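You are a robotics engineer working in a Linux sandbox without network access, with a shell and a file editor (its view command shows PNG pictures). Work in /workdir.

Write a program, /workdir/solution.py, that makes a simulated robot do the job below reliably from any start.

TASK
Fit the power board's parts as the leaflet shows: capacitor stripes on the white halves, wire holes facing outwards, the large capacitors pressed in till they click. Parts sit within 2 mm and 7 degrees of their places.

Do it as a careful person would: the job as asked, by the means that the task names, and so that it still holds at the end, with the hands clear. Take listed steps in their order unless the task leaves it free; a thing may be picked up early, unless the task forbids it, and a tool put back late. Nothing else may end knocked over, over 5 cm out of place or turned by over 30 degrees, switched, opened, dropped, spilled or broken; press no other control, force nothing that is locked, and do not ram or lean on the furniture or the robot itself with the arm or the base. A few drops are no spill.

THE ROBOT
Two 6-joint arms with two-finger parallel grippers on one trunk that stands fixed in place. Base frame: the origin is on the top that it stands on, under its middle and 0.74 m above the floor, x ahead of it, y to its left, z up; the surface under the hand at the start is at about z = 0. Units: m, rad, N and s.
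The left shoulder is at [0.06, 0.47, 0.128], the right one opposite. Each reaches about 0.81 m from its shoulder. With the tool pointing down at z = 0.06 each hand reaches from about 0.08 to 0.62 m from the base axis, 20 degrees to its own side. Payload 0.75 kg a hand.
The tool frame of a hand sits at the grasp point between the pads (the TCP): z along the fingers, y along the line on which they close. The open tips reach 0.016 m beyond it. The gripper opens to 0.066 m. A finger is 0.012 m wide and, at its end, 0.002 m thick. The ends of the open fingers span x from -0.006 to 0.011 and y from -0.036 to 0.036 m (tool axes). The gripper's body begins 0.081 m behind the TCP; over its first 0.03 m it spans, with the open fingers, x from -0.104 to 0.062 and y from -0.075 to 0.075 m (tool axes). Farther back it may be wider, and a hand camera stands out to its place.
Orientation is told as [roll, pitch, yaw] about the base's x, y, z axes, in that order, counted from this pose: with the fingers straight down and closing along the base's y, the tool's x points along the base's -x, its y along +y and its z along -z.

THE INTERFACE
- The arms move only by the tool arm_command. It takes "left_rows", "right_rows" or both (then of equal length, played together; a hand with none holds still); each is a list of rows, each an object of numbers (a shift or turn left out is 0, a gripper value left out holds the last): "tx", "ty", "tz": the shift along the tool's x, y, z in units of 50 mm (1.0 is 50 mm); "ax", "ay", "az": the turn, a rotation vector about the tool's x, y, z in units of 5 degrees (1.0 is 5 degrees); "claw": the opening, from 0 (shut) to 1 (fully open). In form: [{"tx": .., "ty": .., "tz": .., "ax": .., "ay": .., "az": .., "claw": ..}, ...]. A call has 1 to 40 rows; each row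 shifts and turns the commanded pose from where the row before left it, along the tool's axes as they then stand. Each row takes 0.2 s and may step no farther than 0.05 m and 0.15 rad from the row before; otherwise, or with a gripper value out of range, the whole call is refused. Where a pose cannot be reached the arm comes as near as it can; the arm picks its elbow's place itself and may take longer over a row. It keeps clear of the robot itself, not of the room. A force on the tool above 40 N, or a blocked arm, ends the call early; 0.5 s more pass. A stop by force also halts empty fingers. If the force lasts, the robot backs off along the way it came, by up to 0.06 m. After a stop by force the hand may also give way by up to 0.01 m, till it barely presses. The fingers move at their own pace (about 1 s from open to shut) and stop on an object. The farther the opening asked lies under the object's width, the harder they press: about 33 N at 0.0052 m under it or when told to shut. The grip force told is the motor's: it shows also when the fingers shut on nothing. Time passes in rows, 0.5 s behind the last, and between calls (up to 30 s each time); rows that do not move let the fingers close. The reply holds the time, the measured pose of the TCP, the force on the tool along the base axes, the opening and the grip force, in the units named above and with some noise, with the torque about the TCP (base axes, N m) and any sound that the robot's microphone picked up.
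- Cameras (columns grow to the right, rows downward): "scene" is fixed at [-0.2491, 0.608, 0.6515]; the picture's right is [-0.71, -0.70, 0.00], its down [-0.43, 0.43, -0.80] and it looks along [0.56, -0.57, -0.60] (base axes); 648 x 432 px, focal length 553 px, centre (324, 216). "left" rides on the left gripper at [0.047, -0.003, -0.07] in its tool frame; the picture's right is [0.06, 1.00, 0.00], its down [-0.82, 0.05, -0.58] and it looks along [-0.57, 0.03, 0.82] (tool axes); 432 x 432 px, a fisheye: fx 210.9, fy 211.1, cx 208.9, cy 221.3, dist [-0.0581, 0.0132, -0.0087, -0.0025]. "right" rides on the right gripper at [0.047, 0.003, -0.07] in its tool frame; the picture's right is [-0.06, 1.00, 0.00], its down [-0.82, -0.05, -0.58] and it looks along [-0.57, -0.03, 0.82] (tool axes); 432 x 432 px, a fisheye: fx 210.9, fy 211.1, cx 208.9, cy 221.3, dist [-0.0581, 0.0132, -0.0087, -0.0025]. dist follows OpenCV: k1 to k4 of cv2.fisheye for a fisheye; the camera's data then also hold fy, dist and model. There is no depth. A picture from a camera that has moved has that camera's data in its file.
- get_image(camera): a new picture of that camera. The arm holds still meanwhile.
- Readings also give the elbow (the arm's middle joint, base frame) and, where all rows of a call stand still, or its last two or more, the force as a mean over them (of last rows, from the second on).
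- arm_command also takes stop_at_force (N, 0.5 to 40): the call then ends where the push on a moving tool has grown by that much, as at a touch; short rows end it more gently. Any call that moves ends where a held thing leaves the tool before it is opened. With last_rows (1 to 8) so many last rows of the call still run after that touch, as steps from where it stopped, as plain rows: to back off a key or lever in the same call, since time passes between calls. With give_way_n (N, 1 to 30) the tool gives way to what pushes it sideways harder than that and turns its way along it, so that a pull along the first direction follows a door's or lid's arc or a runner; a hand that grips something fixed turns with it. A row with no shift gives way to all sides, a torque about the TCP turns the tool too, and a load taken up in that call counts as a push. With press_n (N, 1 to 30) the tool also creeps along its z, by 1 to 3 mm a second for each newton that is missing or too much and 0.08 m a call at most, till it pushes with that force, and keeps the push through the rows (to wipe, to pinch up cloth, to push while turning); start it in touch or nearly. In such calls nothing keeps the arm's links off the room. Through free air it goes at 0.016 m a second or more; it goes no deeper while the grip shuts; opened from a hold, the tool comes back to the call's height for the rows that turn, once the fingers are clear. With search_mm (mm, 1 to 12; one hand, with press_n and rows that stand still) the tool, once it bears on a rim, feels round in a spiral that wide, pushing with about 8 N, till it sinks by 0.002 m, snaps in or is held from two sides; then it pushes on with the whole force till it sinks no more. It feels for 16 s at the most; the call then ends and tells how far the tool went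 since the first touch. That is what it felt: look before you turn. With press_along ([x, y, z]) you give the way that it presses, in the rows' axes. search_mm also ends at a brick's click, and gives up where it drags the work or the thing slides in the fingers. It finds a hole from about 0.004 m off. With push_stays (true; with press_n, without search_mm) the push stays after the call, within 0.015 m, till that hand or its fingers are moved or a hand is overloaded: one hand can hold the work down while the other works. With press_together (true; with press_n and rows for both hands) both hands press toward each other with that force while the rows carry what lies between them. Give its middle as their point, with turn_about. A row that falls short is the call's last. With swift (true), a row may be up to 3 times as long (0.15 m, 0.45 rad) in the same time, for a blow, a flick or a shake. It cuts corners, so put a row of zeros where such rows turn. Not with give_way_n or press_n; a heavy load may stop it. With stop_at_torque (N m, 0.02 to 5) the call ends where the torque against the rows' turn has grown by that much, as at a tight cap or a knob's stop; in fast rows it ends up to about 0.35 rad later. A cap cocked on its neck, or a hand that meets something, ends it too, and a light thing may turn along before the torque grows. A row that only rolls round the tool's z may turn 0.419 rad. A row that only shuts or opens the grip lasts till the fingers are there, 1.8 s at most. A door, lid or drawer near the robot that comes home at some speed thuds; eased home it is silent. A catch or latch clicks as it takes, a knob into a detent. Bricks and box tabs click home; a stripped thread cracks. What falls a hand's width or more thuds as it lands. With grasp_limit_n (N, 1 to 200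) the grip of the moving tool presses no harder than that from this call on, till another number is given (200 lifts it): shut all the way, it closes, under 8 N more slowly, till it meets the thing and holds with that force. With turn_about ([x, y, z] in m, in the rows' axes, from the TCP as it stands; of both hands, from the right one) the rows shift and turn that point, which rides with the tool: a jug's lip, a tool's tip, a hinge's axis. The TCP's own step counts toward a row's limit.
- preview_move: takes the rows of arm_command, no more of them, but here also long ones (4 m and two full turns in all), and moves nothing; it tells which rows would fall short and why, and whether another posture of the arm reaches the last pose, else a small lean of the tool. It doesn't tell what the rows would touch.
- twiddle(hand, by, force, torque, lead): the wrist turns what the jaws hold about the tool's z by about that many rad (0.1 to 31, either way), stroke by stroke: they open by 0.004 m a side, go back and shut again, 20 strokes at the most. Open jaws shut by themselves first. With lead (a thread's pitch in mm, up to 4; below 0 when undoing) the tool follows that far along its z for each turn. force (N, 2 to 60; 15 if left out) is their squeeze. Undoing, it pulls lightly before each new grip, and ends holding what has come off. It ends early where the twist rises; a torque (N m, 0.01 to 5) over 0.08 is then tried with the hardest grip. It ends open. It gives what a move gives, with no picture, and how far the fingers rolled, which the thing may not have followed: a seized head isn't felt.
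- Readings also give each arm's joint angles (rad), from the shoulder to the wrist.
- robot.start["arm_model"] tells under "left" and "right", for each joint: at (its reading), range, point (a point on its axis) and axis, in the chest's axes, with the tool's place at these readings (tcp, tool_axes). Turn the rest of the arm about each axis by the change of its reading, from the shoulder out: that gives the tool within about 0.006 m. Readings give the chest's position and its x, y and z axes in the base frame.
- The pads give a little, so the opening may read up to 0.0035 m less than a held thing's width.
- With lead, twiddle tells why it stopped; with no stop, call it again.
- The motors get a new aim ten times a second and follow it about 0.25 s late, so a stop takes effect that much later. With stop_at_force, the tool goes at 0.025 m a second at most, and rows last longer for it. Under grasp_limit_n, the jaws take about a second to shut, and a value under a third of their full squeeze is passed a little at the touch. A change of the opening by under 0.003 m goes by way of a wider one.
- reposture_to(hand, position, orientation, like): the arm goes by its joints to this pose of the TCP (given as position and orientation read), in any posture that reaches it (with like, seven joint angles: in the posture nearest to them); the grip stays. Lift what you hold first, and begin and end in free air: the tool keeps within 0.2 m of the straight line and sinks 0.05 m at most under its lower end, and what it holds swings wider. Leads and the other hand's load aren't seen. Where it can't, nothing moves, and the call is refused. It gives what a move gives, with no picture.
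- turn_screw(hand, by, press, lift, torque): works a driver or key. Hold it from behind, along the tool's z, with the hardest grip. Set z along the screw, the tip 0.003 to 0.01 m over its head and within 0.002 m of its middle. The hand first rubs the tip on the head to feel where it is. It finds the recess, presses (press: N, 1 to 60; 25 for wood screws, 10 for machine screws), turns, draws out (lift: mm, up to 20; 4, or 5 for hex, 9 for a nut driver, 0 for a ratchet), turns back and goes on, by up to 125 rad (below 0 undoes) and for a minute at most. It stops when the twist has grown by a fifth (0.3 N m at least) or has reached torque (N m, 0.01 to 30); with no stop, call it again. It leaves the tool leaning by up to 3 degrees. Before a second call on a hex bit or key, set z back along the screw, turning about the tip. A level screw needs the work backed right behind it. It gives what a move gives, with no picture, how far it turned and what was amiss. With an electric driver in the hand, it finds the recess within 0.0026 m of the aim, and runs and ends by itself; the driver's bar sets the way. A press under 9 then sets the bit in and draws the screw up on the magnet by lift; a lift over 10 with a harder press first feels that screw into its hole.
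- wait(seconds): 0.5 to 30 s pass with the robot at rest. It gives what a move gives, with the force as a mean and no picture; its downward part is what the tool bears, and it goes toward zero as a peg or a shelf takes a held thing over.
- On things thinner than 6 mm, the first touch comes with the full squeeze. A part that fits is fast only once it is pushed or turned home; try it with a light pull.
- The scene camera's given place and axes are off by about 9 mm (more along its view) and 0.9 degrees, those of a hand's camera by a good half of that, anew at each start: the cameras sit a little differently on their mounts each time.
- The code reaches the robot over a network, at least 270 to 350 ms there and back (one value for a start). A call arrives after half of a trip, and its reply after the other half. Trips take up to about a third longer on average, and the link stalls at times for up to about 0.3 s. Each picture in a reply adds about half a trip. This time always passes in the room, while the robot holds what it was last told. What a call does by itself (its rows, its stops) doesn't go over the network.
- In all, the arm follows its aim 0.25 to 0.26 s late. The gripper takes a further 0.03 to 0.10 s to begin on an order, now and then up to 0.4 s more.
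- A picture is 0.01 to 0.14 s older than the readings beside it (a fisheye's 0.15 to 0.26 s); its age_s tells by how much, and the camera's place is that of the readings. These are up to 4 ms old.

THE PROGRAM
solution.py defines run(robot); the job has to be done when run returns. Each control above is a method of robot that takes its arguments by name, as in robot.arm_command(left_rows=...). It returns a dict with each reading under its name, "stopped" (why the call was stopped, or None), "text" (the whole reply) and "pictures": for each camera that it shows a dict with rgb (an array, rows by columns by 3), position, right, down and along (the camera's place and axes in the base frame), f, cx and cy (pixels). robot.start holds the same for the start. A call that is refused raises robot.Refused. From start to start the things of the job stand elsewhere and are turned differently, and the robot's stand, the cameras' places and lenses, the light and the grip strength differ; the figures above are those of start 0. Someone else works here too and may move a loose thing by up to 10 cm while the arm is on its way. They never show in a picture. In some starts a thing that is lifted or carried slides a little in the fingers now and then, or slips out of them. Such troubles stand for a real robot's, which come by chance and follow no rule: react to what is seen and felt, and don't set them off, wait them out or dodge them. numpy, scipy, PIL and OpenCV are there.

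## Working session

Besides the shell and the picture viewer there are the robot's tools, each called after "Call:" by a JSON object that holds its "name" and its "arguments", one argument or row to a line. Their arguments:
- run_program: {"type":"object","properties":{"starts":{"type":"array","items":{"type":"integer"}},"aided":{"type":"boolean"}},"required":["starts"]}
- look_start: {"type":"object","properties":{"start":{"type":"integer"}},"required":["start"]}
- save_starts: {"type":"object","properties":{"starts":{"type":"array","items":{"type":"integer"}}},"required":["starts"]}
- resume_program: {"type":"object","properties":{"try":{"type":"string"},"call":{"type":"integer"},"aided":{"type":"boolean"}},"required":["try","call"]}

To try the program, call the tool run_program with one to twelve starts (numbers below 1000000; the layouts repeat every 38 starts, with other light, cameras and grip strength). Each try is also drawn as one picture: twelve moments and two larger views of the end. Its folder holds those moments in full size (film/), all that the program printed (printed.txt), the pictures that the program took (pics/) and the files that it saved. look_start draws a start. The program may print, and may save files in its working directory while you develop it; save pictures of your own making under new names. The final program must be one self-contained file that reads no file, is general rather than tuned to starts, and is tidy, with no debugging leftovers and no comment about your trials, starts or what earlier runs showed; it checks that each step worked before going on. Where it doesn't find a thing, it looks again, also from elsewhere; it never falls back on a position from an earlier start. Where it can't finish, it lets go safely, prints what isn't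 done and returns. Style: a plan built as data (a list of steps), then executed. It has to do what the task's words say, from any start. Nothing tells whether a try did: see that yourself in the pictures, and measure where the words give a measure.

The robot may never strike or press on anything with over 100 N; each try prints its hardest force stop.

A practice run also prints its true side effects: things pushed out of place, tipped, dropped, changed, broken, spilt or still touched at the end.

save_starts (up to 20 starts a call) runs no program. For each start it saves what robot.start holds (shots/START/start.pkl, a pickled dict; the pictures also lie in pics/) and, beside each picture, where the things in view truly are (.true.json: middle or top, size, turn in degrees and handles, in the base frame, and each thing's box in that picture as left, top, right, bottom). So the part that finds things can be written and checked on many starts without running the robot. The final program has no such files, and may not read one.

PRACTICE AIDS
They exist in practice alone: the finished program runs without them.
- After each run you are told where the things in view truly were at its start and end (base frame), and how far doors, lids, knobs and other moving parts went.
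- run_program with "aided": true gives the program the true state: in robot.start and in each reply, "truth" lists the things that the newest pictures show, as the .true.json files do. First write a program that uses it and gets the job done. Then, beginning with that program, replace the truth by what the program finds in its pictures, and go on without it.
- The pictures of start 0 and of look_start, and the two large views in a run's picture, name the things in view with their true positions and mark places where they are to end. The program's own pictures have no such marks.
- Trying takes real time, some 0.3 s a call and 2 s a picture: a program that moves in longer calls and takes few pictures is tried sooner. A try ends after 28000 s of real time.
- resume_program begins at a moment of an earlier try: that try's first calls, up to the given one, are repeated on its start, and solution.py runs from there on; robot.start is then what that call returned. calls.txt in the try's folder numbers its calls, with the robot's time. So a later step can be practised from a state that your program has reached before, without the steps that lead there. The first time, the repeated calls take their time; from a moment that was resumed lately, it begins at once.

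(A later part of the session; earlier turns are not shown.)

```bash
cd /workdir/src; cat 47_* 50_*
```

```text
# ---------------------------------------------------------------- fitting models to pictures

DIRECTIONS = 8
TELLING = np.array([telling for _, _, telling in COLOURS.values()])


def likeness(tint, colour, lenience=1):
    """How well each pixel matches a colour, from 0 to 1."""
    mean, scatter = np.array(COLOURS[colour][:2], np.float32)
    away = (((tint - mean) / (scatter * lenience)) ** 2).sum(-1)
    return 1 / (1 + away * away * away / 20)


def turns(vectors):
    """The rotation matrices of many rotation vectors."""
    angle = np.maximum(np.linalg.norm(vectors, axis=-1), 1e-9)[:, None, None]
    K = np.cross(AXES, vectors[:, None]) / angle
    return AXES + np.sin(angle) * K + (1 - np.cos(angle)) * K @ K


def slopes(image):
    return cv2.Scharr(image, -1, 1, 0) / 32, cv2.Scharr(image, -1, 0, 1) / 32


def crests(strength, across, level, least, allowed=True):
    """Where a strength peaks across its line: x, y, the normal, and a weight from 0 to 1."""
    least = np.maximum(least * level, 2.2 * np.percentile(strength, 30))
    y, x = np.nonzero((strength > least) & allowed)
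    normal = np.c_[np.cos(across[y, x]), np.sin(across[y, x])]
    places, peak = np.c_[x, y], strength[y, x]
    before, after = sample(strength, places - normal), sample(strength, places + normal)
    places = places + normal * ((before - after) / np.minimum(before - 2 * peak + after, -1e-9) / 2)[:, None]
    return np.c_[places, normal, peak ** 2 / (peak ** 2 + (1.5 * least[y, x]) ** 2)][(peak >= before) & (peak > after)]


def edges_and_lines(rgb):
    """A picture's edge points and the points of its thin lines, as crests tells them."""
    level = cv2.GaussianBlur(rgb.mean(-1), (0, 0), 2) + 30
    gx, gy = slopes(cv2.GaussianBlur(rgb, (0, 0), 0.9))
    xx, xy, yy = ((a * b).mean(-1) for a, b in ((gx, gx), (gx, gy), (gy, gy)))
    edges = crests(np.sqrt((xx + yy + np.hypot(xx - yy, 2 * xy)) / 2), np.arctan2(2 * xy, xx - yy) / 2, level, 0.01)
    gx, gy = slopes(cv2.GaussianBlur(rgb.mean(-1), (0, 0), 1.1))
    (xx, xy), (_, yy) = slopes(gx), slopes(gy)
    bend = (abs(xx + yy) + np.hypot(xx - yy, 2 * xy)) / 2
    across = np.arctan2(2 * xy, xx - yy) / 2 + np.pi / 2 * (xx + yy < 0)
    return edges, crests(bend, across, level, 0.003, np.hypot(gx, gy) < 1.3 * bend)


class Glimpse:
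    """The piece of a picture around one place, redrawn without the lens' bend, with its features and colours.

    All is told in one frame: that of the room, or that of a tool. The picture may have slid
    by about `slide`. If it is `swayed`, its camera shares an unknown shift with other glimpses.
    Colours need `lenience` where the hand shades them or the board tints them.
    """

    def __init__(self, view, centre, radius, slide, frame=np.eye(4), swayed=False, blockers=Solids(), lenience=1):
        camera = inverse(frame) @ view.pose
        self.eye, self.sway, self.slide = camera[:3, 3], swayed * frame[:3, :3].T, slide
        self.distance = np.linalg.norm(centre - self.eye)
        along = (centre - self.eye) / self.distance
        right = unit(np.cross(camera[:3, 1], along))
        self.axes = np.stack([right, np.cross(along, right), along], 1)
        self.focal = 1.25 * view.focal[0]
        self.half = int(min(self.focal * radius / self.distance, 170))
        grid = np.arange(-self.half, self.half + 1) / self.focal
        rays = unit(np.stack(np.broadcast_arrays(grid, grid[:, None], 1.0), -1)) @ self.axes.T
        uv = view.pixels(self.eye + rays, camera).astype(np.float32)
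        self.rgb = cv2.remap(view.rgb.astype(np.float32), uv, None, cv2.INTER_CUBIC).clip(0, 255)
        tint = tints(cv2.GaussianBlur(self.rgb, (0, 0), 0.8), view.grey)
        self.matches = np.stack([telling * likeness(tint, colour, lenience) + likeness(tint, colour, max(lenience, 1.5)) - 1
                                 for colour, telling in zip(COLOURS, TELLING.tolist())])
        coarse = rays[::3, ::3]
        blockers = (view.blockers + blockers).at(inverse(frame))
        depth = blockers.in_cone(self.eye, along, 1.5 * self.half / self.focal).first_hit(self.eye, coarse.reshape(-1, 3))
        depth = np.minimum(depth.reshape(coarse.shape[:2]), 9) * view.shows(uv[::3, ::3])
        depth[[0, -1]] = depth[:, [0, -1]] = 0
        self.depth = cv2.erode(depth, np.ones((2, 2)), anchor=(0, 0)) / MM
        edges, lines = edges_and_lines(self.rgb)
        self.features = np.vstack([[[1e4, 1e4, 1, 0, 0]], edges, lines]).astype(np.float32)
        self.nearest = np.stack(self._lookups(edges, 1) + self._lookups(lines, 1 + len(edges)))

    def _lookups(self, features, first):
        """For each direction and pixel, the number of the nearest feature that runs about that way."""
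        size, maps = 2 * self.half + 1, []
        x, y = np.rint(features[:, :2]).clip(0, size - 1).astype(int).T
        for angle in np.arange(DIRECTIONS) * np.pi / DIRECTIONS:
            chosen = np.nonzero(abs(features[:, 2:4] @ [np.cos(angle), np.sin(angle)]) > np.cos(27 * DEG))[0]
            numbers = np.zeros((size, size), np.int32)
            numbers[y[chosen], x[chosen]] = chosen + first
            labels = cv2.distanceTransformWithLabels((numbers == 0).astype(np.uint8), cv2.DIST_L2, 3,
                                                     labelType=cv2.DIST_LABEL_PIXEL)[1]
            maps.append(np.r_[0, numbers[numbers > 0]].astype(np.int32)[labels])
        return maps

    def closeness(self, reach):
        """For each direction and pixel, how near and strong a feature is, from 0 to 1."""
        x, y, _, _, weight = self.features.T
        steps = np.arange(2 * self.half + 1, dtype=np.float32)
        squared = (x[self.nearest] - steps) ** 2 + (y[self.nearest] - steps[:, None]) ** 2
        return weight[self.nearest] / (1 + squared / reach ** 2) ** 2

    def project(self, X):
        """The pixels of points in the view's axes (mm), and whether nothing blocks them."""
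        uv = X[..., :2] * (self.focal / np.maximum(X[..., 2:], 1)) + self.half
        cells = uv.clip(0, 2 * self.half).astype(int) // 3
        return uv, self.depth[cells[..., 1], cells[..., 0]] > np.sqrt((X * X).sum(-1)) - 1.5

    def edge_points(self, model, R, eyes):
        """The edge points in sight, for the model's turns into this view and the eye's places in the model's
        frame: the guess's number, the place, the pixel, the normal, the lookup, the length and the sort."""
        points, directions, lengths, sorts, seen = model.outline(eyes)
        X = (points - eyes[:, None]) @ R.transpose(0, 2, 1)
        uv, free = self.project(X)
        h, n = np.nonzero(seen & free)
        X, T, sorts = X[h, n], (directions.astype(np.float32) @ R.transpose(0, 2, 1))[h, n], sorts[h, n]
        run = T[:, :2] - X[:, :2] / X[:, 2:] * T[:, 2:]
        short = np.hypot(run[:, 0], run[:, 1]) + 1e-6
        normal = np.c_[-run[:, 1], run[:, 0]] / short[:, None]
        sector = np.rint(np.arctan2(normal[:, 1], normal[:, 0]) * DIRECTIONS / np.pi).astype(int) % DIRECTIONS
        return h, X, uv[h, n], normal, sector + DIRECTIONS * (sorts == PIN), lengths[n] * short * self.focal / X[:, 2], sorts

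    def pair(self, uv, normal, lookup):
        """Pairs edge points with features: the miss across the edge, the whole distance, and a weight."""
        x, y = np.rint(uv).astype(int).T
        feature = self.features[self.nearest[lookup, y, x]]
        way = feature[:, :2] - uv
        miss = (way * normal).sum(1)
        distance = np.maximum(abs(miss), np.hypot(way[:, 0], way[:, 1]) - 0.8)
        return miss, distance, feature[:, 4] * (normal * feature[:, 2:4]).sum(1) ** 8

    def surface_points(self, model, R, eyes):
        """The surface points in sight: the guess's number, the pixel, the colour and the area."""
        points, normals, areas, colours = model.faces
        facing = eyes @ normals.T - (points * normals).sum(1)
        h, n = np.nonzero(facing > 0)
        ways = eyes[h] - points[n]
        X = -np.einsum("pij,pj->pi", R[h], ways)
        uv, free = self.project(X)
        free &= ~model.covered(points[n], ways)
        h, n = h[free], n[free]
        return h, uv[free], colours[n], areas[n] * facing[h, n] * self.focal ** 2 / X[free, 2] ** 3


class Fits:
    """Many guesses at one part's pose, which are drawn towards the edges in some glimpses.

    A guess has these unknowns: a turn and a shift, the cameras' common sway, and each picture's slide.
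    """

    AREA_WORTH = 0.12
    SCANT = 100.0
    PULL = np.array([0.5, 1.0, 1.0, 1.5])
    WORTH = np.array([0.8, 1.0, 1.5, 3.0])
    EXPECTED = np.array([0.25, 0.4, 0.35, 0.15])

    def __init__(self, kind, glimpses, R, centre, doubt, sway=2 * MM):
        """Doubt tells how far the turns about and the shifts along the frame's axes may be off."""
        self.kind, self.glimpses, self.R = kind, glimpses, np.array(R, float).reshape(-1, 3, 3)
        count = len(self.R)
        others = np.r_[[sway] * 3, np.repeat([glimpse.slide for glimpse in glimpses], 2)]
        self.firmness = np.c_[np.broadcast_to(doubt, (count, 6)), np.tile(others, (count, 1))] ** -2.0
        self.centre, self.strayed = np.broadcast_to(centre, (count, 3)).copy(), np.zeros_like(self.firmness)
        self.bonus, self.score, self.share = np.zeros((3, count))

    def keep(self, index):
        for name in ("R", "centre", "firmness", "strayed", "bonus", "score", "share"):
            setattr(self, name, getattr(self, name)[index])
        return self

    def vary(self, changes):
        """Replaces each guess by copies of it that are turned in their own axes."""
        count = len(self.R)
        self.keep(np.repeat(np.arange(count), len(changes)))
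        self.R = self.R @ np.tile(changes, (count, 1, 1))
        return self

    def shake(self, copies, angle, distance):
        """Replaces each guess by itself and by copies that are a little off, as far as the doubts allow.

        Swayed cameras go along with the shift in z, since they can't tell it from their own.
        """
        count = len(self.R)
        self.keep(np.repeat(np.arange(count), copies))
        spread = np.minimum(np.r_[[angle] * 3, np.ones(3) * distance], self.firmness[:, :6] ** -0.5)
        steps = np.random.default_rng(0).normal(size=spread.shape) * spread * (np.arange(count * copies) % copies > 0)[:, None]
        self.strayed[:, 9:] *= ~steps.any(1)[:, None]
        return self._move(np.c_[steps, steps[:, 5:] * self.glimpses[-1].sway[2], 0 * self.strayed[:, 9:]])

    def _move(self, steps):
        self.R, self.centre, self.strayed = turns(steps[:, :3]) @ self.R, self.centre + steps[:, 3:6], self.strayed + steps
        return self

    def pose(self, i=0):
        return pose(self.R[i], self.centre[i] - self.R[i] @ self.kind.middle)

    def stance(self, number):
        """The guesses as one glimpse sees them: model, turns and the eye's places in the model's frame (mm)."""
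        glimpse, slid = self.glimpses[number], self.strayed[:, 9 + 2 * number:11 + 2 * number]
        way = glimpse.eye + self.strayed[:, 6:9] @ glimpse.sway.T - slid @ glimpse.axes[:, :2].T - self.centre
        eyes = (np.einsum("hij,hi->hj", self.R, way) + self.kind.middle) / MM
        return self.kind.model, (glimpse.axes.T @ self.R).astype(np.float32), eyes.astype(np.float32)

    def scan(self, shifts, count):
        """Moves each guess by the one of these shifts that suits it best, and keeps that many guesses."""
        guesses = len(self.R)
        score = self.bonus[:, None] - ((self.strayed[:, None, 3:6] + shifts) ** 2 * self.firmness[:, None, 3:6]).sum(-1)
        for number, glimpse in enumerate(self.glimpses):
            slid = np.rint(shifts @ glimpse.axes[:, :2] * glimpse.focal / glimpse.distance).astype(int)
            rim = abs(slid).max() + 1
            maps = np.concatenate([glimpse.closeness(4.0 * 0.14 / glimpse.distance), glimpse.matches])
            maps = np.pad(maps, ((0, 0), (rim, rim), (rim, rim)))
            steps = np.array([1, maps.shape[2]])
            h, _, uv, _, lookup, length, sort = glimpse.edge_points(*self.stance(number))
            g, spots, colour, area = glimpse.surface_points(*self.stance(number))
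            score -= np.bincount(h, length * (self.WORTH * self.EXPECTED)[sort], guesses)[:, None]
            places = (np.rint(np.vstack([uv, spots])).astype(int) + rim) @ steps + np.r_[lookup, colour + 2 * DIRECTIONS] * maps[0].size
            worth = np.r_[length * self.WORTH[sort], area * self.AREA_WORTH].astype(np.float32)
            table = csr_array((worth, (np.r_[h, g], places)), (guesses, maps.size))
            score += np.stack([table @ np.roll(maps.ravel(), -step) for step in slid @ steps], 1)
        steps = np.zeros_like(self.strayed)
        steps[:, 3:6] = shifts[score.argmax(1)]
        return self._move(steps).keep(np.argsort(-score.max(1))[:count])

    def draw(self, *reaches):
        """One step for each reach: the distance in pixels up to which a feature pulls."""
        count, size = self.strayed.shape
        damping = np.diag(np.r_[[0.25] * 3, [0.006] * (size - 3)] ** -2.0)
        for reach in reaches:
            A, b = self.firmness[:, :, None] * np.eye(size), -self.firmness * self.strayed
            for number, glimpse in enumerate(self.glimpses):
                model, R, eyes = self.stance(number)
                h, X, uv, normal, lookup, length, sort = glimpse.edge_points(model, R, eyes)
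                miss, distance, weight = glimpse.pair(uv, normal, lookup)
                slope = np.c_[normal, -(normal * X[:, :2]).sum(1) / X[:, 2]] * (glimpse.focal / X[:, 2:] / MM)
                lever = X * MM - np.einsum("hij,hj->hi", R, self.kind.middle - eyes * MM)[h]
                push, twist = slope @ glimpse.axes.T, np.cross(lever, slope) @ glimpse.axes.T
                weight = weight * length * self.PULL[sort] / (1 + (distance / reach) ** 2) ** 2
                rows = np.zeros((count, np.bincount(h, minlength=1).max() + 1, 12))
                rows[h, np.arange(len(h)) - np.searchsorted(h, h)] = (
                    np.c_[twist, push, -push @ glimpse.sway, slope[:, :2], miss] * (np.sqrt(weight / 6) / max(reach / 2, 0.6))[:, None])
                product, used = rows.transpose(0, 2, 1) @ rows, np.r_[:9, 9 + 2 * number:11 + 2 * number]
                A[:, used[:, None], used] += product[:, :11, :11]
                b[:, used] += product[:, :11, 11]
            self._move(np.linalg.solve(A + damping, b[..., None])[..., 0])
        return self

    def rank(self, reach, count):
        """Scores the guesses and keeps that many of the best, leaving out those that are alike."""
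        score, most = self.bonus - (self.firmness * self.strayed ** 2).sum(1), self.SCANT
        for number, glimpse in enumerate(self.glimpses):
            h, _, uv, normal, lookup, length, sort = glimpse.edge_points(*self.stance(number))
            _, distance, weight = glimpse.pair(uv, normal, lookup)
            found, length = weight * np.exp(-(distance / reach) ** 2), length * self.WORTH[sort]
            score = score + np.bincount(h, length * (found - self.EXPECTED[sort]), len(score))
            most = most + np.bincount(h, length * (1 - self.EXPECTED[sort]), len(score))
            h, uv, colour, area = glimpse.surface_points(*self.stance(number))
            x, y = np.rint(uv).astype(int).T
            score = score + self.AREA_WORTH * np.bincount(h, area * glimpse.matches[colour, y, x], len(score))
            most = most + self.AREA_WORTH * np.bincount(h, area * TELLING[colour], len(score))
        self.score, self.share, kept = score, score / most, []
        for i in np.argsort(-score):
            turned, away = np.einsum("hij,ij->h", self.R[kept], self.R[i]), abs(self.centre[kept] - self.centre[i])
            if not ((turned > 2.98) & (away.max(1, initial=0) < 0.002)).any():
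                kept.append(i)
            if len(kept) == count:
                break
        return self.keep(kept)


# ---------------------------------------------------------------- finding things on the table

BLOCK_TOP = 0.012
FAINT, SURE = 0.03, 0.22
HALF_TURNS = np.array([AXES, rz(np.pi), rx(np.pi), ry(np.pi)])
SPINS = np.array([flip @ spin for flip in HALF_TURNS[::2] for spin in ROUND])
FLAT = np.array([spin @ R for R in (AXES, rx(np.pi), *(r(a * DEG) for r in (rx, ry) for a in (90, -90))) for spin in ROUND])
ASLANT = np.array([heading @ ry(tilt * DEG) @ spin
                   for spin in ROUND[:12:2] for tilt in (20, 45, 70, 90) for heading in ROUND[::2]])
HOLDER = (box((-120, 120), (-72, 72), (-22, 0.5)) + box((-120, -98), (-72, 72), (0, 6)) + box((98, 120), (-72, 72), (0, 6)))
STAND = prism(rectangle((0, 195), (-211, 211), 0), rectangle((128, 195), (-211, 211), 267))

# The colours by which the parts stand out from the table.
SIGNS = {
    ("yellow",): ["film capacitor"],
    ("sky",): ["screw terminal"],
    ("blue",): ["transformer"],
    ("purple",): ["small capacitor"],
    ("bright",): ["power relay"],
    ("black", "copper"): ["buzzer", "choke", "heat sink", "large capacitor"],
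}


def alike(name):
    """The kinds that have the same colour as this one."""
    return next(names for names in SIGNS.values() if name in names)


def speck(point):
    return box((0, 1), (0, 1), (7, 8)).at(shift(*point[:2]))


def disc(radius, step, axes=(0, 1)):
    """Shifts that fill a disc in the plane of two axes."""
    steps = np.arange(-round(radius / step), round(radius / step) + 1) * step
    return np.array([(a, b) for a in steps for b in steps if np.hypot(a, b) < radius + step / 2]) @ AXES[list(axes)]


def fit_resting(kind, glimpses, centre, floors):
    """The likeliest pose of a part that lies, stands or leans near a point."""
    R = FLAT[np.r_[0, 24, 96:120]] if kind.round else FLAT
    upright = R[R[:, 2, 2] > 0.9]
    sunk = [floor for floor in floors if floor > 0]
    heights = [floor + kind.lowest(R) for floor in floors] + [np.full(len(upright), floor + kind.middle[2]) for floor in sunk]
    R, heights = np.vstack([R] * len(floors) + [upright] * len(sunk)), np.concatenate(heights)
    flat = Fits(kind, glimpses, R, centre * [1, 1, 0] + heights[:, None] * UP, [0.02, 0.02, 0.5, 0.01, 0.01, 0.0007])
    flat.bonus = -40.0 * (R[:, 2, 2] < -0.9)
    flat.scan(disc(0.012, 0.002), 30).draw(3, 2).scan(disc(0.0045, 0.0015), 20).draw(2, 1.5).rank(1.5, 6)
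    if kind.round:
        flat.vary(ROUND).draw(3, 2).rank(1.5, 10)
    flat.shake(4, 0.08, 0.0015).draw(2, 1.5, 1.2, 1).rank(1, 8)
    if flat.share[0] < -0.03:
        return flat
    R = ASLANT[:36] if kind.round else ASLANT
    aslant = Fits(kind, glimpses, R, centre * [1, 1, 0] + (min(floors) + kind.lowest(R))[:, None] * UP, [0.5] * 3 + [0.01, 0.01, 0.004])
    aslant.scan(disc(0.012, 0.002), 30).draw(5, 3, 2).scan(disc(0.0045, 0.0015), 20).draw(3, 2).rank(1.8, 3)
    aslant.vary(SPINS if kind.round else CUBE)
    aslant.bonus = -40.0 * (aslant.R[:, 2, 2] < -0.3)
    aslant.draw(3, 2).rank(1.5, 6).shake(5, 0.08, 0.002).draw(2.5, 1.5, 1.2, 1).rank(1, 8)
    return aslant if aslant.score[0] > 1.12 * abs(flat.score[0]) + 5 else flat


def fit_held(kind, glimpses, guess):
    """The likeliest pose of a part between the pads, in the tool's frame. It may have slid, or be the other way round."""
    swings = np.array([ry(angle * DEG) @ guess[:3, :3] for angle in (0, -12, 12, -25, 25, -45, 45, 90)])
    fits = Fits(kind, glimpses, swings, moved(guess, kind.middle) * [1, 0, 1], [0.1, 0.2, 0.1, 0.005, 0.0007, 0.006])
    fits.vary(HALF_TURNS[::2] if kind.round else HALF_TURNS).shake(2, 0, 0)
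    fits.strayed[:, 6:9] = np.random.default_rng(0).normal(size=(len(fits.R), 3)) * 0.0015
    fits.scan(disc(0.008, 0.002, (0, 2)), 24).draw(6, 4, 3, 2).rank(1.8, 2)
    for ways in (SPINS[::2], ROUND) if kind.round else (HALF_TURNS, HALF_TURNS[:2]):
        fits.vary(ways).draw(4, 3, 2).rank(1.5, 3).shake(14, 0.07, (0.001, 0.001, 0.0035)).draw(5, 3, 2, 1.5).rank(1.2, 2)
    return fits.shake(8, 0.04, (0.0005, 0.0005, 0.0015)).draw(3, 2, 1.5, 1.2, 1, 0.8).rank(1, 4)


class Mosaic:
    """The table from above, put together from pictures on a level plane."""

    STEP = 0.0025
    XS, YS = np.arange(-0.08, 0.7, STEP), np.arange(-0.68, 0.58, STEP)

    def __init__(self, views, height):
        self.points = np.stack(np.broadcast_arrays(self.XS[:, None], self.YS, height), -1)
        self.views = views
        colours, weights = np.zeros(self.points.shape), np.zeros(self.points.shape[:2])
        for view in views:
            near = np.linalg.norm(self.points - view.pose[:3, 3], axis=-1) < 0.42
            points = self.points[near]
            weight = view.worth(points)
            colours[near] += weight[:, None] * sample(view.rgb.astype(np.float32), view.pixels(points)) / view.grey
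            weights[near] += weight
        self.seen = weights > 0.1
        colours = np.where(self.seen[..., None], colours / np.maximum(weights, 0.1)[..., None], 1)
        self.tint = tints(140 * colours, np.full(3, 140.0)).astype(np.float32)

    def blocks(self, colour):
        """The pose and half sizes (mm) of each big rectangle of a colour."""
        mask = cv2.morphologyEx((likeness(self.tint, colour) > 0.5).astype(np.uint8), cv2.MORPH_OPEN, np.ones((5, 5)))
        mask = cv2.morphologyEx(mask, cv2.MORPH_CLOSE, np.ones((3, 3)))
        for outline in cv2.findContours(mask, cv2.RETR_EXTERNAL, cv2.CHAIN_APPROX_SIMPLE)[0]:
            if cv2.contourArea(outline) * self.STEP ** 2 > 0.006:
                (x, y), sizes, angle = cv2.minAreaRect(np.ascontiguousarray(outline[..., ::-1]))
                middle = (self.XS[0] + x * self.STEP, self.YS[0] + y * self.STEP, 0)
                yield pose(rz(angle * DEG), middle), np.array(sizes) * self.STEP / MM / 2 + 1

    def stands(self):
        """The poses of the leaflets' stands, found by the edges of their pale feet."""
        light = cv2.GaussianBlur(self.tint[..., 0], (0, 0), 1)
        pale = cv2.dilate(light * (abs(self.tint[..., 1]) < 0.12), np.ones((7, 7))) > 0.12
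        dy, dx = (np.clip(g, -0.05, 0.05) * cv2.erode(self.seen.astype(np.float32), np.ones((5, 5))) * pale for g in slopes(light))
        yaws, scores = np.arange(-6, 6.1, 0.5) * DEG, []
        for yaw in yaws:
            front, sides = np.zeros((2, 181, 181), np.float32)
            corners = np.array([(0.12, -0.21, 0), (0, -0.21, 0), (0, 0.21, 0), (0.12, 0.21, 0)]) @ rz(yaw).T
            ends = np.rint(corners[:, 1::-1] / self.STEP + 90).astype(int).tolist()
            for kernel, i, value in ((sides, 0, 1), (front, 1, 1), (sides, 2, -1)):
                cv2.line(kernel, ends[i], ends[i + 1], value)
            scores.append(sum(cv2.filter2D(g, -1, k, borderType=cv2.BORDER_CONSTANT) for g, k in ((dx, front), (dy, sides))))
        scores = np.array(scores) * ((self.XS > 0.42) & (self.XS < 0.62))[:, None]
        while scores.max() > 2:
            k, i, j = np.unravel_index(scores.argmax(), scores.shape)
            yield pose(rz(yaws[k]), (self.XS[i], self.YS[j], 0))
            scores[..., abs(self.YS - self.YS[j]) < 0.48] = 0

    def sign(self, colours):
        """How much each place looks like one of these colours. All that isn't pink amid pink counts as black."""
        signs = [likeness(self.tint, colour) for colour in colours]
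        if "black" in colours:
            pink = cv2.GaussianBlur(likeness(self.tint, "pink"), (0, 0), 0.7)
            signs.append(cv2.morphologyEx(pink, cv2.MORPH_BLACKHAT, np.ones((15, 15))))
        return cv2.morphologyEx(np.max(signs, 0), cv2.MORPH_TOPHAT, np.ones((27, 27)))

    def oddness(self):
        """How much each place differs from its surroundings, whatever its colour."""
        total, weights, small = 0, 0.1, np.ones((3, 3))
        for view in self.views:
            rgb, weight = sample(view.rgb, view.pixels(self.points)), np.sqrt(view.worth(self.points))
            tint = tints(rgb, view.grey)
            unlike = np.linalg.norm((tint - tints(cv2.medianBlur(rgb, 25), view.grey)) / (0.35, 0.15, 0.15), axis=-1)
            odd = cv2.morphologyEx(np.minimum(unlike, 1) * (1 - likeness(tint, "pink")), cv2.MORPH_OPEN, small)
            total, weights = total + weight * odd, weights + weight
        return cv2.morphologyEx(total / weights, cv2.MORPH_OPEN, small)

    def peaks(self, sign):
        """The points at which a sign is strong, and stronger than round about."""
        sign = cv2.GaussianBlur(sign, (0, 0), 2)
        return self.points[(sign == cv2.dilate(sign, np.ones((11, 11)))) & (sign > 0.4)]


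def find_fixtures(views):
    """The parts' blocks, and the solid things on which no part of this job lies."""
    mosaic = Mosaic(views, BLOCK_TOP)
    blocks = together(box((-a, a), (-b, b), (0, 12)).at(M) for M, (a, b) in mosaic.blocks("pink"))
    foreign = together(STAND.at(M) for M in Mosaic(views, 0.003).stands())
    for M, (a, b) in mosaic.blocks("steel blue"):
        foreign += (box((-a, a), (-b, b), (0, 12)) + box((12 - a, a - 12), (12 - b, b - 12), (0, 42))).at(M)
    return blocks, foreign


def best_views(views, point, count):
    """Good pictures of a point that look from different sides."""
    worth = np.array([view.worth(point[None])[0] for view in views])
    sights = unit(np.array([point - view.pose[:3, 3] for view in views]))
    chosen = []
    while len(chosen) < count and worth.max() > 0.5:
        chosen.append(views[worth.argmax()])
        worth = worth * np.minimum(np.arccos(np.minimum(sights @ sights[worth.argmax()], 1)) / 0.5, 1) ** 2
    return chosen


def identify(views, point, names, floors, blockers=Solids()):
    """The part near a point: the likeliest of these kinds, with the odds of each."""
    glimpses = [Glimpse(view, point, 0.046, MM, blockers=blockers, lenience=1 + (floors == [BOARD_TOP])) for view in views]
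    options = [fit_resting(KINDS[name], glimpses, point, floors) for name in names]
    best = max(options, key=lambda fits: fits.score[0] * abs(fits.share[0]))
    part = Part(best.kind, best.pose())
    part.odds = {fits.kind.name: fits.share[0] * (1 if fits is best else 0.7) for fits in options}
    return part


def find_parts(views, wanted, floors_at, solid):
    """All that may be one of the wanted parts (a count for each kind). If too few show by their colours, all odd spots are tried.

    floors_at tells the heights on which a part may lie at a point. No part reaches into what is solid.
    """
    def options_at(points, names):
        sights = ((best_views(views, point, 3), point) for point in points if names and floors_at(point))
        parts = (identify(chosen, point, names, floors_at(point)) for chosen, point in sights if chosen)
        return [part for part in parts if part.certainty > FAINT and floors_at(part.centre)
                and column(4, (-1, 1)).at(shift(*part.centre)).gap(solid) > 0]

    def distinct(options):
        kept = []
        for part in sorted(options, key=lambda part: -part.certainty * np.sqrt(part.kind.radius)):
            if part.solids().gap(together(other.solids() for other in kept)) > -0.004:
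                kept.append(part)
        return kept

    low, high = Mosaic(views, 0.014), Mosaic(views, 0.027)
    found = distinct(part for colours, names in SIGNS.items() for part in options_at(
        low.peaks(np.maximum(low.sign(colours), high.sign(colours))), [name for name in names if name in wanted]))
    clear = [part for part in found if part.certainty > SURE]
    missing = [name for name, count in wanted.items() if sum(part.kind.name == name for part in clear) < count]
    taken = together(part.solids() for part in clear)
    odd = [point for point in low.peaks(low.oddness()) if taken.gap(speck(point)) > 0.008] if missing else []
    found = distinct(found + options_at(odd, missing))
    least = {name: 0.55 * sorted([0.0] * 9 + [part.odds.get(name, 0) for part in found])[-max(count, 1)]
             for name, count in wanted.items()}
    return [part for part in found if any(odds > least[name] for name, odds in part.odds.items())]
```

```bash
cd /workdir/src; cat 60_* 62_* 65_*
```

```text
# ---------------------------------------------------------------- the two arms in the room

def leaning(tilt, azimuth):
    """The turn that tips the upright by tilt towards an azimuth."""
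    return rz(azimuth) @ ry(tilt) @ rz(-azimuth)


SIGHT = ry(-10 * DEG) @ UP
LOOKS = [(tilt, leaning(tilt * DEG, azimuth * DEG) @ pointing(yaw * DEG))
         for tilt in (0, 15, 30, 45) for azimuth in range(0, 360 if tilt else 1, 45) for yaw in range(0, 360, 45)]
UNSEEN = (prism(rectangle((430, 800), (-800, 300), 0), rectangle((625, 800), (-800, 300), 270))
          + box((-100, 900), (-500, 600), (0, 55)))


class Cell:
    """Both arms, and what is known of the things around them."""

    def __init__(self, robot):
        self.robot = robot
        self.arms = [Arm(side, robot) for side in SIDE]
        self.fixtures, self.screens = UNSEEN + BEYOND, Solids()
        self.parts = []

    def other(self, arm):
        return self.arms[1 - self.arms.index(arm)]

    def held(self, *arms):
        """The part that one of these arms holds, or None."""
        return next((part for part in self.parts if part.holder in arms), None)

    def solids(self, holder=None, without=None):
        """The parts that an arm holds, or else those that no arm holds."""
        return together(part.solids() for part in self.parts if part.holder is holder and part is not without)

    def scenery(self, without=None):
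        return TABLE + POST + self.fixtures + self.solids(None, without)

    def carried(self, arm, opening=0.0):
        return hand(max(opening, arm.opening)) + self.solids(arm)

    def body(self, arm):
        return together(arm.bodies(arm.at, self.carried(arm))) + arm.base

    def look(self, arm):
        """A picture from an arm's camera, with the robot and the fixtures known to block its sight."""
        view, other = arm.look(), self.other(arm)
        view.block((fingers(arm.opening) + PALM[[0, 2, 3]]).at(arm.here()) + arm.bodies(arm.at, Solids())[1])
        view.block(together(other.bodies(other.at, hand(other.opening))) + arm.base + other.base + POST + self.screens)
        return view

    def go(self, arm, goal, opening=None, rest=0):
        """Takes an arm to a posture if there is a clear way, and tells whether there was."""
        obstacles = self.scenery() + self.body(self.other(arm))
        cramped = opening and clearance(arm, arm.at, self.carried(arm, opening), obstacles) < 0.003
        early = None if cramped else opening
        way = find_way(arm, goal, self.carried(arm, early or 0.0), obstacles)
        if way:
            arm.follow(way, early, rest)
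            if arm.aim_guessed:
                arm.take_aim(arm.aim)
            if cramped:
                arm.grip(opening)
        return bool(way)

    def travel(self, arm, goal, opening=None, rest=0):
        """Takes an arm to a posture by a clear way. The other one makes room, unless it holds a part."""
        if goal is None:
            raise Trouble(f"the {arm.side} arm does not reach far enough")
        other = self.other(arm)
        stays = self.held(other) or self.is_parked(other)
        room = clearance(arm, goal, self.carried(arm, opening or 0.0), self.body(other))
        if (stays or room > 0.05) and self.go(arm, goal, opening, rest):
            return
        self.park(arm if stays else other)
        if not self.go(arm, goal, opening, rest):
            raise Trouble(f"no clear way for the {arm.side} arm")

    @staticmethod
    def parking(arm):
        return arm.joints(pose(pointing(), (0.27, 0.37 * SIDE[arm.side], 0.2)))

    def is_parked(self, arm):
        return effort(arm.at, self.parking(arm)) < 0.2

    def park(self, arm):
        for mover in (arm, self.other(arm), arm):
            if not self.is_parked(arm) and not self.is_parked(mover):
                self.go(mover, self.parking(mover))
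        if not self.is_parked(arm):
            raise Trouble(f"no clear way back for the {arm.side} arm")

    def viewpoints(self, arm, target, distance, shun=()):
        """Free postures that show a point to an arm's camera from above, but unlike the shunned views."""
        options, before = [], [unit(target - view.pose[:3, 3]) for view in shun]
        for tilt, R in LOOKS:
            sight = R @ SIGHT
            q = arm.reach(pose(R, target - sight * distance - R @ arm.mount[:3, 3]))
            if q is not None:
                alike = sum(max(0.0, 45 - np.arccos(min(sight @ d, 1.0)) / DEG) for d in before)
                options.append((effort(arm.at, q) + 3 * np.arccos(-sight[2]) ** 2 + 0.02 * tilt + 0.15 * alike, q))
        scenery, carried = self.scenery(), self.carried(arm, FULL_OPENING)
        for _, q in sorted(options, key=lambda option: option[0]):
            if clearance(arm, q, carried, scenery) > 0.012:
                yield q

    def look_at(self, arm, target, distance, shun=()):
        """A picture of a point from about that far, taken with the fingers wide open, or None."""
        for farther in (1, 1.3):
            for q in self.viewpoints(arm, np.array(target), distance * farther, shun):
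                self.travel(arm, q, FULL_OPENING, rest=2)
                return self.look(arm)
        return None

    def nearest_arm(self, point):
        return min(self.arms, key=lambda arm: np.linalg.norm(arm.shoulder - point))


# ---------------------------------------------------------------- looking round

# Yaw, pitch and roll (degrees), distance and aim beside the board's middle (m), for the right arm.
CALIBRATION_POSES = [(150, 20, 0, 0.09, 0, -0.04), (110, -10, 15, 0.11, 0, 0.02), (70, 25, -20, 0.1, -0.02, -0.04),
                     (30, -15, 20, 0.09, 0.02, 0), (0, 10, 0, 0.13, 0, -0.03), (20, 30, 10, 0.08, 0, -0.05),
                     (-80, 0, 35, 0.1, 0, -0.03)]
# Points that spread over each arm's half of the table, for the left arm.
SURVEY_POINTS = [(0.34, 0.08), (0.48, 0.08), (0.48, 0.24), (0.48, 0.4), (0.34, 0.42), (0.34, 0.24),
                 (0.2, 0.36), (0.2, 0.22), (0.06, 0.24), (0.12, 0.08)]
WORK_AREA = box((-50, 680), (-440, 565), (-10, 100))


class Bench(Cell):
    """Finds the board, the fixtures and the parts."""

    def __init__(self, robot):
        super().__init__(robot)
        self.calibration, self.pattern, self.board_in_doubt = None, None, False
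        self.blocks, self.foreign = Solids(), Solids()
        self.survey_shifts = itertools.cycle([(0, 0), (0.06, -0.06), (-0.05, 0.06)])

    @property
    def board(self):
        return self.calibration.board

    def move_board(self, board):
        """Notes a new pose of the board, with its holder and the parts in it."""
        for part in self.parts:
            if part.fitted:
                part.pose = board @ inverse(self.board) @ part.pose
        self.calibration.board = board
        self.screens = HOLDER.at(board) + self.blocks + self.foreign
        self.fixtures = self.screens + BEYOND

    def track_board(self, view):
        """Makes sure from a hand's picture that the board is where it was, and follows small shifts."""
        held = self.solids(view.arm).at(view.arm.here())
        board, agreed = self.pattern.refine(view, self.board, self.solids() + held)
        if agreed < 0.52:
            self.board_in_doubt = True
            raise Trouble("the board does not show where it was")
        self.move_board(board)

    def find_board(self):
        """Looks for the board anew, from above and from changing sides."""
        arm, views = next(arm for arm in self.arms[::-1] if not self.held(arm)), []
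        for _ in range(4):
            before = self.board
            view = self.look_at(arm, before[:3, 3], 0.21, views)
            if view:
                views.append(view)
                board, agreed = self.pattern.search(view, before, self.solids())
                if agreed > 0.4:
                    self.move_board(board)
                    if agreed > 0.52 and apart(before, board)[0] < 0.01:
                        self.board_in_doubt = False
                        return
        raise Trouble("the board was not found again")

    def board_aims(self):
        """Points at which to look for the board, the likeliest first."""
        if self.calibration:
            return [self.board[:3, 3]] * 4
        guesses = board_guesses(View(self.robot.get_image(camera="scene")["pictures"]["scene"]))
        return [M[:3, 3] for M in guesses[:1]] + [(x, y, BOARD_TOP) for x in (0.25, 0.36) for y in (0, 0.12, -0.12)]

    def sight_board(self, arm):
        """Takes pictures till one shows the board's holes."""
        aims, shun = self.board_aims(), []
        for _ in range(10):
            view = self.look_at(arm, aims[0], 0.19, shun) if aims else None
            guesses = board_guesses(view) if view else []
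            for guess in guesses:
                calibration = self.calibration or Calibration(self.arms, guess)
                if calibration.add(view, 0.06 if self.calibration else 0.02):
                    self.calibration = calibration
                    return
            aims, shun = [M[:3, 3] for M in guesses[:1]] + aims[1:], shun[-1:] + [view] * bool(view)
        raise Trouble(f"the {arm.side} camera did not find the board")

    def calibration_postures(self, arm):
        """Postures that show the board from many sides. The tool leans where the board is far."""
        for yaw, pitch, roll, distance, dx, dy in CALIBRATION_POSES:
            for lean in (0, 8, 16, 24):
                R = rx(arm.sign * lean * DEG) @ pointing(arm.sign * yaw * DEG, pitch * DEG, arm.sign * roll * DEG)
                point = self.board[:3, 3] + (dx, arm.sign * dy, 0) - R @ ry(-27 * DEG) @ UP * distance
                q = arm.reach(pose(R, np.maximum(point, (-1, -1, 0.085))))
                if q is not None and clearance(arm, q, self.carried(arm), self.scenery()) > -0.006:
                    yield q
                    break

    def calibrate(self):
        """Learns the board's pose and the arms' errors from views of the board."""
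        for arm in self.arms:
            self.park(arm)
        for arm in self.arms:
            self.sight_board(arm)
            count = 1
            for q in self.calibration_postures(arm):
                self.travel(arm, q, rest=3)
                count += self.calibration.add(self.look(arm), 0.03 if count < 2 else 0.014)
            self.park(arm)
            if count < 3:
                raise Trouble(f"the {arm.side} camera saw too little of the board")
        self.pattern = BoardPattern(self.calibration.views(), self.board)

    def floors_at(self, point):
        """The heights on which a part may lie at a point: none where it can't be one of this job's."""
        here = speck(point)
        mounts = column(62, (0, 90)) + together(
            (column(110, (-128, 0)) + box((-250, 0), (-106, 106), (-128, 0))).at(shift(*arm.shoulder)) for arm in self.arms)
        if WORK_AREA.gap(here) > 0 or (self.foreign + mounts).gap(here) < -0.002:
            return []
        rooms = {BLOCK_TOP: self.blocks.gap(here), BOARD_TOP: HOLDER.at(self.board).gap(here)}
        beneath = [height for height, room in rooms.items() if room < (0.018 if height == BLOCK_TOP else 0.012)]
        reach = abs(moved(inverse(self.board), point)[:2]) - (0.1, 0.05)
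        return beneath if reach.max() < 0 else [0.0] + beneath

    def pictures_of(self, points, distance):
        views = [self.look_at(self.nearest_arm((x, y, 0)), (x, y, 0), distance) for x, y in points]
        return [view for view in views if view]

    def survey(self):
        """Looks over the whole table for the fixtures and the loose parts, from other places each time."""
        views, points = [], np.add(SURVEY_POINTS, next(self.survey_shifts))
        for arm in self.arms:
            views += self.pictures_of(points * (1, SIDE[arm.side]), 0.24)
            self.park(arm)
        if not self.blocks.corners.size:
            self.blocks, self.foreign = find_fixtures(views)
            self.move_board(self.board)
            for view in views:
                view.block(self.screens)
        holder = HOLDER.at(self.board)
        self.renew(views, list(KINDS), lambda point: holder.gap(speck(point)) > -0.002)

    def search(self, name, point):
        """Looks round a point for the parts that look like one kind."""
        steps = np.array([(0, 0), (0.08, 0), (0, 0.08), (-0.08, 0), (0, -0.08)])
        views = self.pictures_of(np.clip(point[:2] + steps, (0.05, -0.4), (0.55, 0.5)), 0.2)
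        self.renew(views, alike(name), lambda other: np.linalg.norm((other - point)[:2]) < 0.18)

    def renew(self, views, names, covered):
        """Replaces the loose parts of these kinds in a region by those that the pictures show."""
        self.parts = [part for part in self.parts if not (part.loose and part.kind.name in names and covered(part.centre))]
        known, holder = self.solids(), HOLDER.at(self.board)
        wanted = Counter(name for name, *_ in LEAFLET if name in names) - Counter(
            part.kind.name for part in self.parts if part.certainty > SURE)

        def floors_at(point):
            return covered(point) and known.gap(speck(point)) > 0 and self.floors_at(point)

        for part in find_parts(views, {name: wanted[name] for name in names}, floors_at, known + holder + self.foreign):
            if part.certainty > SURE or holder.gap(speck(part.centre)) > -0.002:
                self.parts.append(part)

    def examine(self, part):
        """Takes a close look at what may be a part, and notes what is there instead of it."""
        self.parts.remove(part)
        neighbours, point = self.solids(), part.centre
        self.parts.append(part)
        views = []
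        for _ in range(2):
            views += filter(None, [self.look_at(self.nearest_arm(point), point, 0.14, views)])
        self.parts.remove(part)
        if views:
            found = identify(views, point, alike(part.kind.name), self.floors_at(point) or [0.0], neighbours)
            if found.certainty > SURE:
                found.odds = {found.kind.name: found.certainty}
                self.parts.append(found)
                return found
        return None

    def locate(self, name, wanted):
        """A loose part of a kind of which so many are left: one on the board, else the leftmost. It looks ever wider."""
        def precedence(part):
            return self.floors_at(part.centre) == [BOARD_TOP], part.centre[1]

        lost = []
        for widen in (lambda: [self.search(name, point) for point in lost], self.survey, None):
            while hopes := sorted((part for part in self.parts if part.loose and part.odds.get(name, 0) > FAINT),
                                  key=lambda part: -part.odds[name]):
                part = max([part for part in hopes[:wanted] if part.odds[name] > SURE] or hopes[:1], key=precedence)
                found = self.examine(part)
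                if found and found.kind.name == name:
                    return found
                if not found and part.certainty > SURE:
                    lost.append(part.centre)
            if widen:
                widen()
        raise Trouble(f"no {name} was found")


# ---------------------------------------------------------------- ways to hold a part

STAND_OFF = shift(z=-0.04)
LIFTED = shift(z=0.046)
PAD_POINTS = np.array([(x, 0, z) for x in (1, 5, 9) for z in (15, 11, 7, 3, -1, -5)]) * MM


@dataclass(eq=False)
class Grasp:
    """The tool's pose in a part's frame, the part's width between the pads, and how poor a hold that is."""
    pose: np.ndarray
    width: float
    cost: float = 0.0
    plain: bool = False
    made: bool = False

    @cached_property
    def shut(self):
        return hand(self.width).at(self.pose)

    @cached_property
    def ajar(self):
        return hand(self.width + 0.009).at(self.pose)


def make_grasp(kind, spin, aside, lean, flip, height, back):
    """Fingers that close along a spin of the part's x, lean about that line, and stop short of a point in it."""
    across, side, _ = rz(spin * DEG).T
    width, depth = kind.size[:2] if kind.round else abs(np.array([across, side])) @ kind.size
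    along = -np.cos(lean * DEG) * UP - np.sin(lean * DEG) * side
    R = np.stack([np.cross(flip * across, along), flip * across, along], 1)
    G = pose(R, UP * height + side * aside - along * back - R @ PAD)
    pad = moved(G, PAD_POINTS)
    touching = (abs(pad @ side) < (0.005 if kind.round else depth / 2)) & (pad[:, 2] > 0) & (pad[:, 2] < kind.shoulder)
    cost = 1 - touching.mean() + back / (0.005 if kind.round else 0.02) + max(height - 0.012, 0) / 0.05
    return Grasp(G, width, cost, plain=spin % 90 == 0 and lean % 45 == 0)


@lru_cache(maxsize=1)
def grasps_of(kind):
    """Ways to hold a kind of part. Each is a list of grasps that reach less and less far over it."""
    heights = np.linspace(0.005, kind.shoulder - 0.005, 2 + int(kind.shoulder / 0.015))
    return [[make_grasp(kind, *grip, lean, flip, height, back * MM) for back in (0, 1.2, 2.4, 3.6)]
            for grip in kind.grips() for lean in range(-180, 180, 15) for flip in (1, -1) for height in heights]


def tilt_of(tool):
    return np.arccos(np.clip(-tool[2, 2], -1, 1))


def crowding(room, enough):
    """The cost of having less than enough room."""
    return 2 * max(0.0, 1 - room / enough) ** 2


def strain(q):
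    """The cost of a posture that is near the end of a joint's range."""
    return 0.5 * (np.maximum(0, 1 - np.minimum(q - EASY_LOW, EASY_HIGH - q) / 0.25) ** 2).sum()


@dataclass
class Hold:
    """An arm's grasp in a chain from hand to hand, with the cost so far."""
    cost: float
    arm: Arm
    grasp: Grasp
    before: "Hold" = None
    opening: float = 0.0

    def chain(self):
        return (self.before.chain() if self.before else []) + [self]


class Route:
    """Finds the holds, from hand to hand, that bring a part from where it is to its place."""

    def __init__(self, cell, part, goals=()):
        self.cell, self.part, self.passing = cell, part, 3.0 + 1.5 * part.passes
        self.fixed = TABLE + POST + cell.fixtures + together(other.solids() for other in cell.parts if other.fitted)
        self.others = together(other.solids() for other in cell.parts if other.loose and other is not part)
        self.spin = np.eye(4)
        if part.kind.round:
            closing = part.pose[1, :3] if part.holder else np.cross(part.pose[2, :3], UP)
            self.spin = pose(rz(np.arctan2(closing[1], closing[0])))
        self.goals = [goal @ self.spin for goal in goals]
        self.rest = shift(z=-part.foot * (abs(part.foot) < 0.004)) @ part.pose @ self.spin

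    def picking(self, arm, grasp):
        """The hold that picks the part up in this way, or None."""
        tool = self.rest @ grasp.pose
        if tilt_of(tool) > 55 * DEG or fingers(grasp.width + 0.007).at(tool).bounds[0][:, 2].min() < 0.0012:
            return None
        postures = [arm.reach(M) for M in (tool, tool @ STAND_OFF, LIFTED @ tool)]
        if any(q is None for q in postures):
            return None
        cost = grasp.cost + 0.8 * (tilt_of(tool) / (45 * DEG)) ** 2 + strain(postures[0])
        cost += 2 * sum(distance < 0.03 and angle < 25 * DEG for distance, angle in (apart(M, tool) for M in self.cell.tried))
        options = []
        for margin, penalty in ((0.006, 0), (0.003, 0.5)):
            opening = grasp.width + 2 * margin
            front = arm.bodies(postures[0], hand(opening))[0]
            firm, loose = front.gap(self.fixed[1:] + arm.guard), front.gap(self.others)
            if firm > 0.0008 and loose > -0.003:
                options.append(Hold(cost + penalty + crowding(firm, 0.003) + crowding(loose, 0.003), arm, grasp, None, opening))
            if min(firm, loose) > 0.003:
                break
        return min(options, key=lambda hold: hold.cost, default=None)

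    def placing(self, arm, grasp):
        """The cost of fitting the part with this grasp, and the part's pose for it. A grasp once made may be worse."""
        options = [(np.inf, None)]
        for goal in self.goals:
            tool = shift(z=0.003 * grasp.made) @ goal @ grasp.pose
            q = arm.reach(tool) if tilt_of(tool) < (48 + 7 * grasp.made) * DEG else None
            if q is not None and all(arm.reach(M) is not None for M in (LIFTED @ tool, tool @ STAND_OFF)):
                room = clearance(arm, q, hand(grasp.width + 0.005), self.fixed + self.others)
                if room > 0.0005:
                    cost = 3.5 * (tilt_of(tool) / (45 * DEG)) ** 2 + crowding(room, 0.004) + strain(q)
                    options.append((cost, goal @ inverse(self.spin)))
        return min(options, key=lambda option: option[0])

    def starts(self):
        """The holds to begin with, the best first."""
        if self.part.holder:
            arm = self.part.holder
            return [Hold(0.0, arm, Grasp(inverse(self.part.pose @ self.spin), arm.opening + MM, made=True))]
        holds = [next(filter(None, (self.picking(arm, grasp) for grasp in grasps)), None)
                 for arm in self.cell.arms for grasps in grasps_of(self.part.kind)]
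        return sorted(filter(None, holds), key=lambda hold: hold.cost)

    def passed(self, holds, arm, grasp):
        """The hold that takes the part over from the best of these holds, or None."""
        best = None
        for hold in holds:
            cost = hold.cost + self.passing + grasp.cost
            if best and cost >= best.cost:
                break
            parallel = hold.grasp.pose[:3, 2] @ grasp.pose[:3, 2]
            if hold.arm is not arm and parallel < 0.3:
                room = hold.grasp.shut.gap(grasp.ajar)
                room = room if room < 0.001 else min(room, hold.grasp.ajar.gap(grasp.shut))
                cost += crowding(room, 0.006) + parallel ** 2
                if room > 0.001 and (not best or cost < best.cost):
                    best = Hold(cost, arm, grasp, hold, grasp.width + 0.009)
        return best

    def find(self):
        """The cheapest chain of up to three holds, or an empty one."""
        holds, grasps = self.starts(), [grasps[0] for grasps in grasps_of(self.part.kind)]
        cost, best = min(((hold.cost + self.placing(hold.arm, hold.grasp)[0], hold) for hold in holds),
                         key=lambda option: option[0], default=(np.inf, None))
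        ends = None
        for passes in (1, 2):
            if not holds or cost < holds[0].cost + self.passing + 0.5:
                break
            ends = ends or sorted(((self.placing(arm, grasp)[0] + grasp.cost, arm, grasp)
                                   for arm in self.cell.arms for grasp in grasps), key=lambda end: end[0])
            for rest, arm, grasp in ends:
                last = self.passed([hold for hold in holds if hold.cost + self.passing + rest < cost], arm, grasp)
                if last and last.cost - grasp.cost + rest < cost:
                    cost, best = last.cost - grasp.cost + rest, last
            if passes == 1 and cost > holds[0].cost + 2 * self.passing + 1:
                holds = [self.passed(holds[:60], arm, grasp) for arm in self.cell.arms for grasp in grasps if grasp.plain]
                holds = sorted(filter(None, holds), key=lambda hold: hold.cost)
            else:
                break
        return best.chain() if np.isfinite(cost) else []
```

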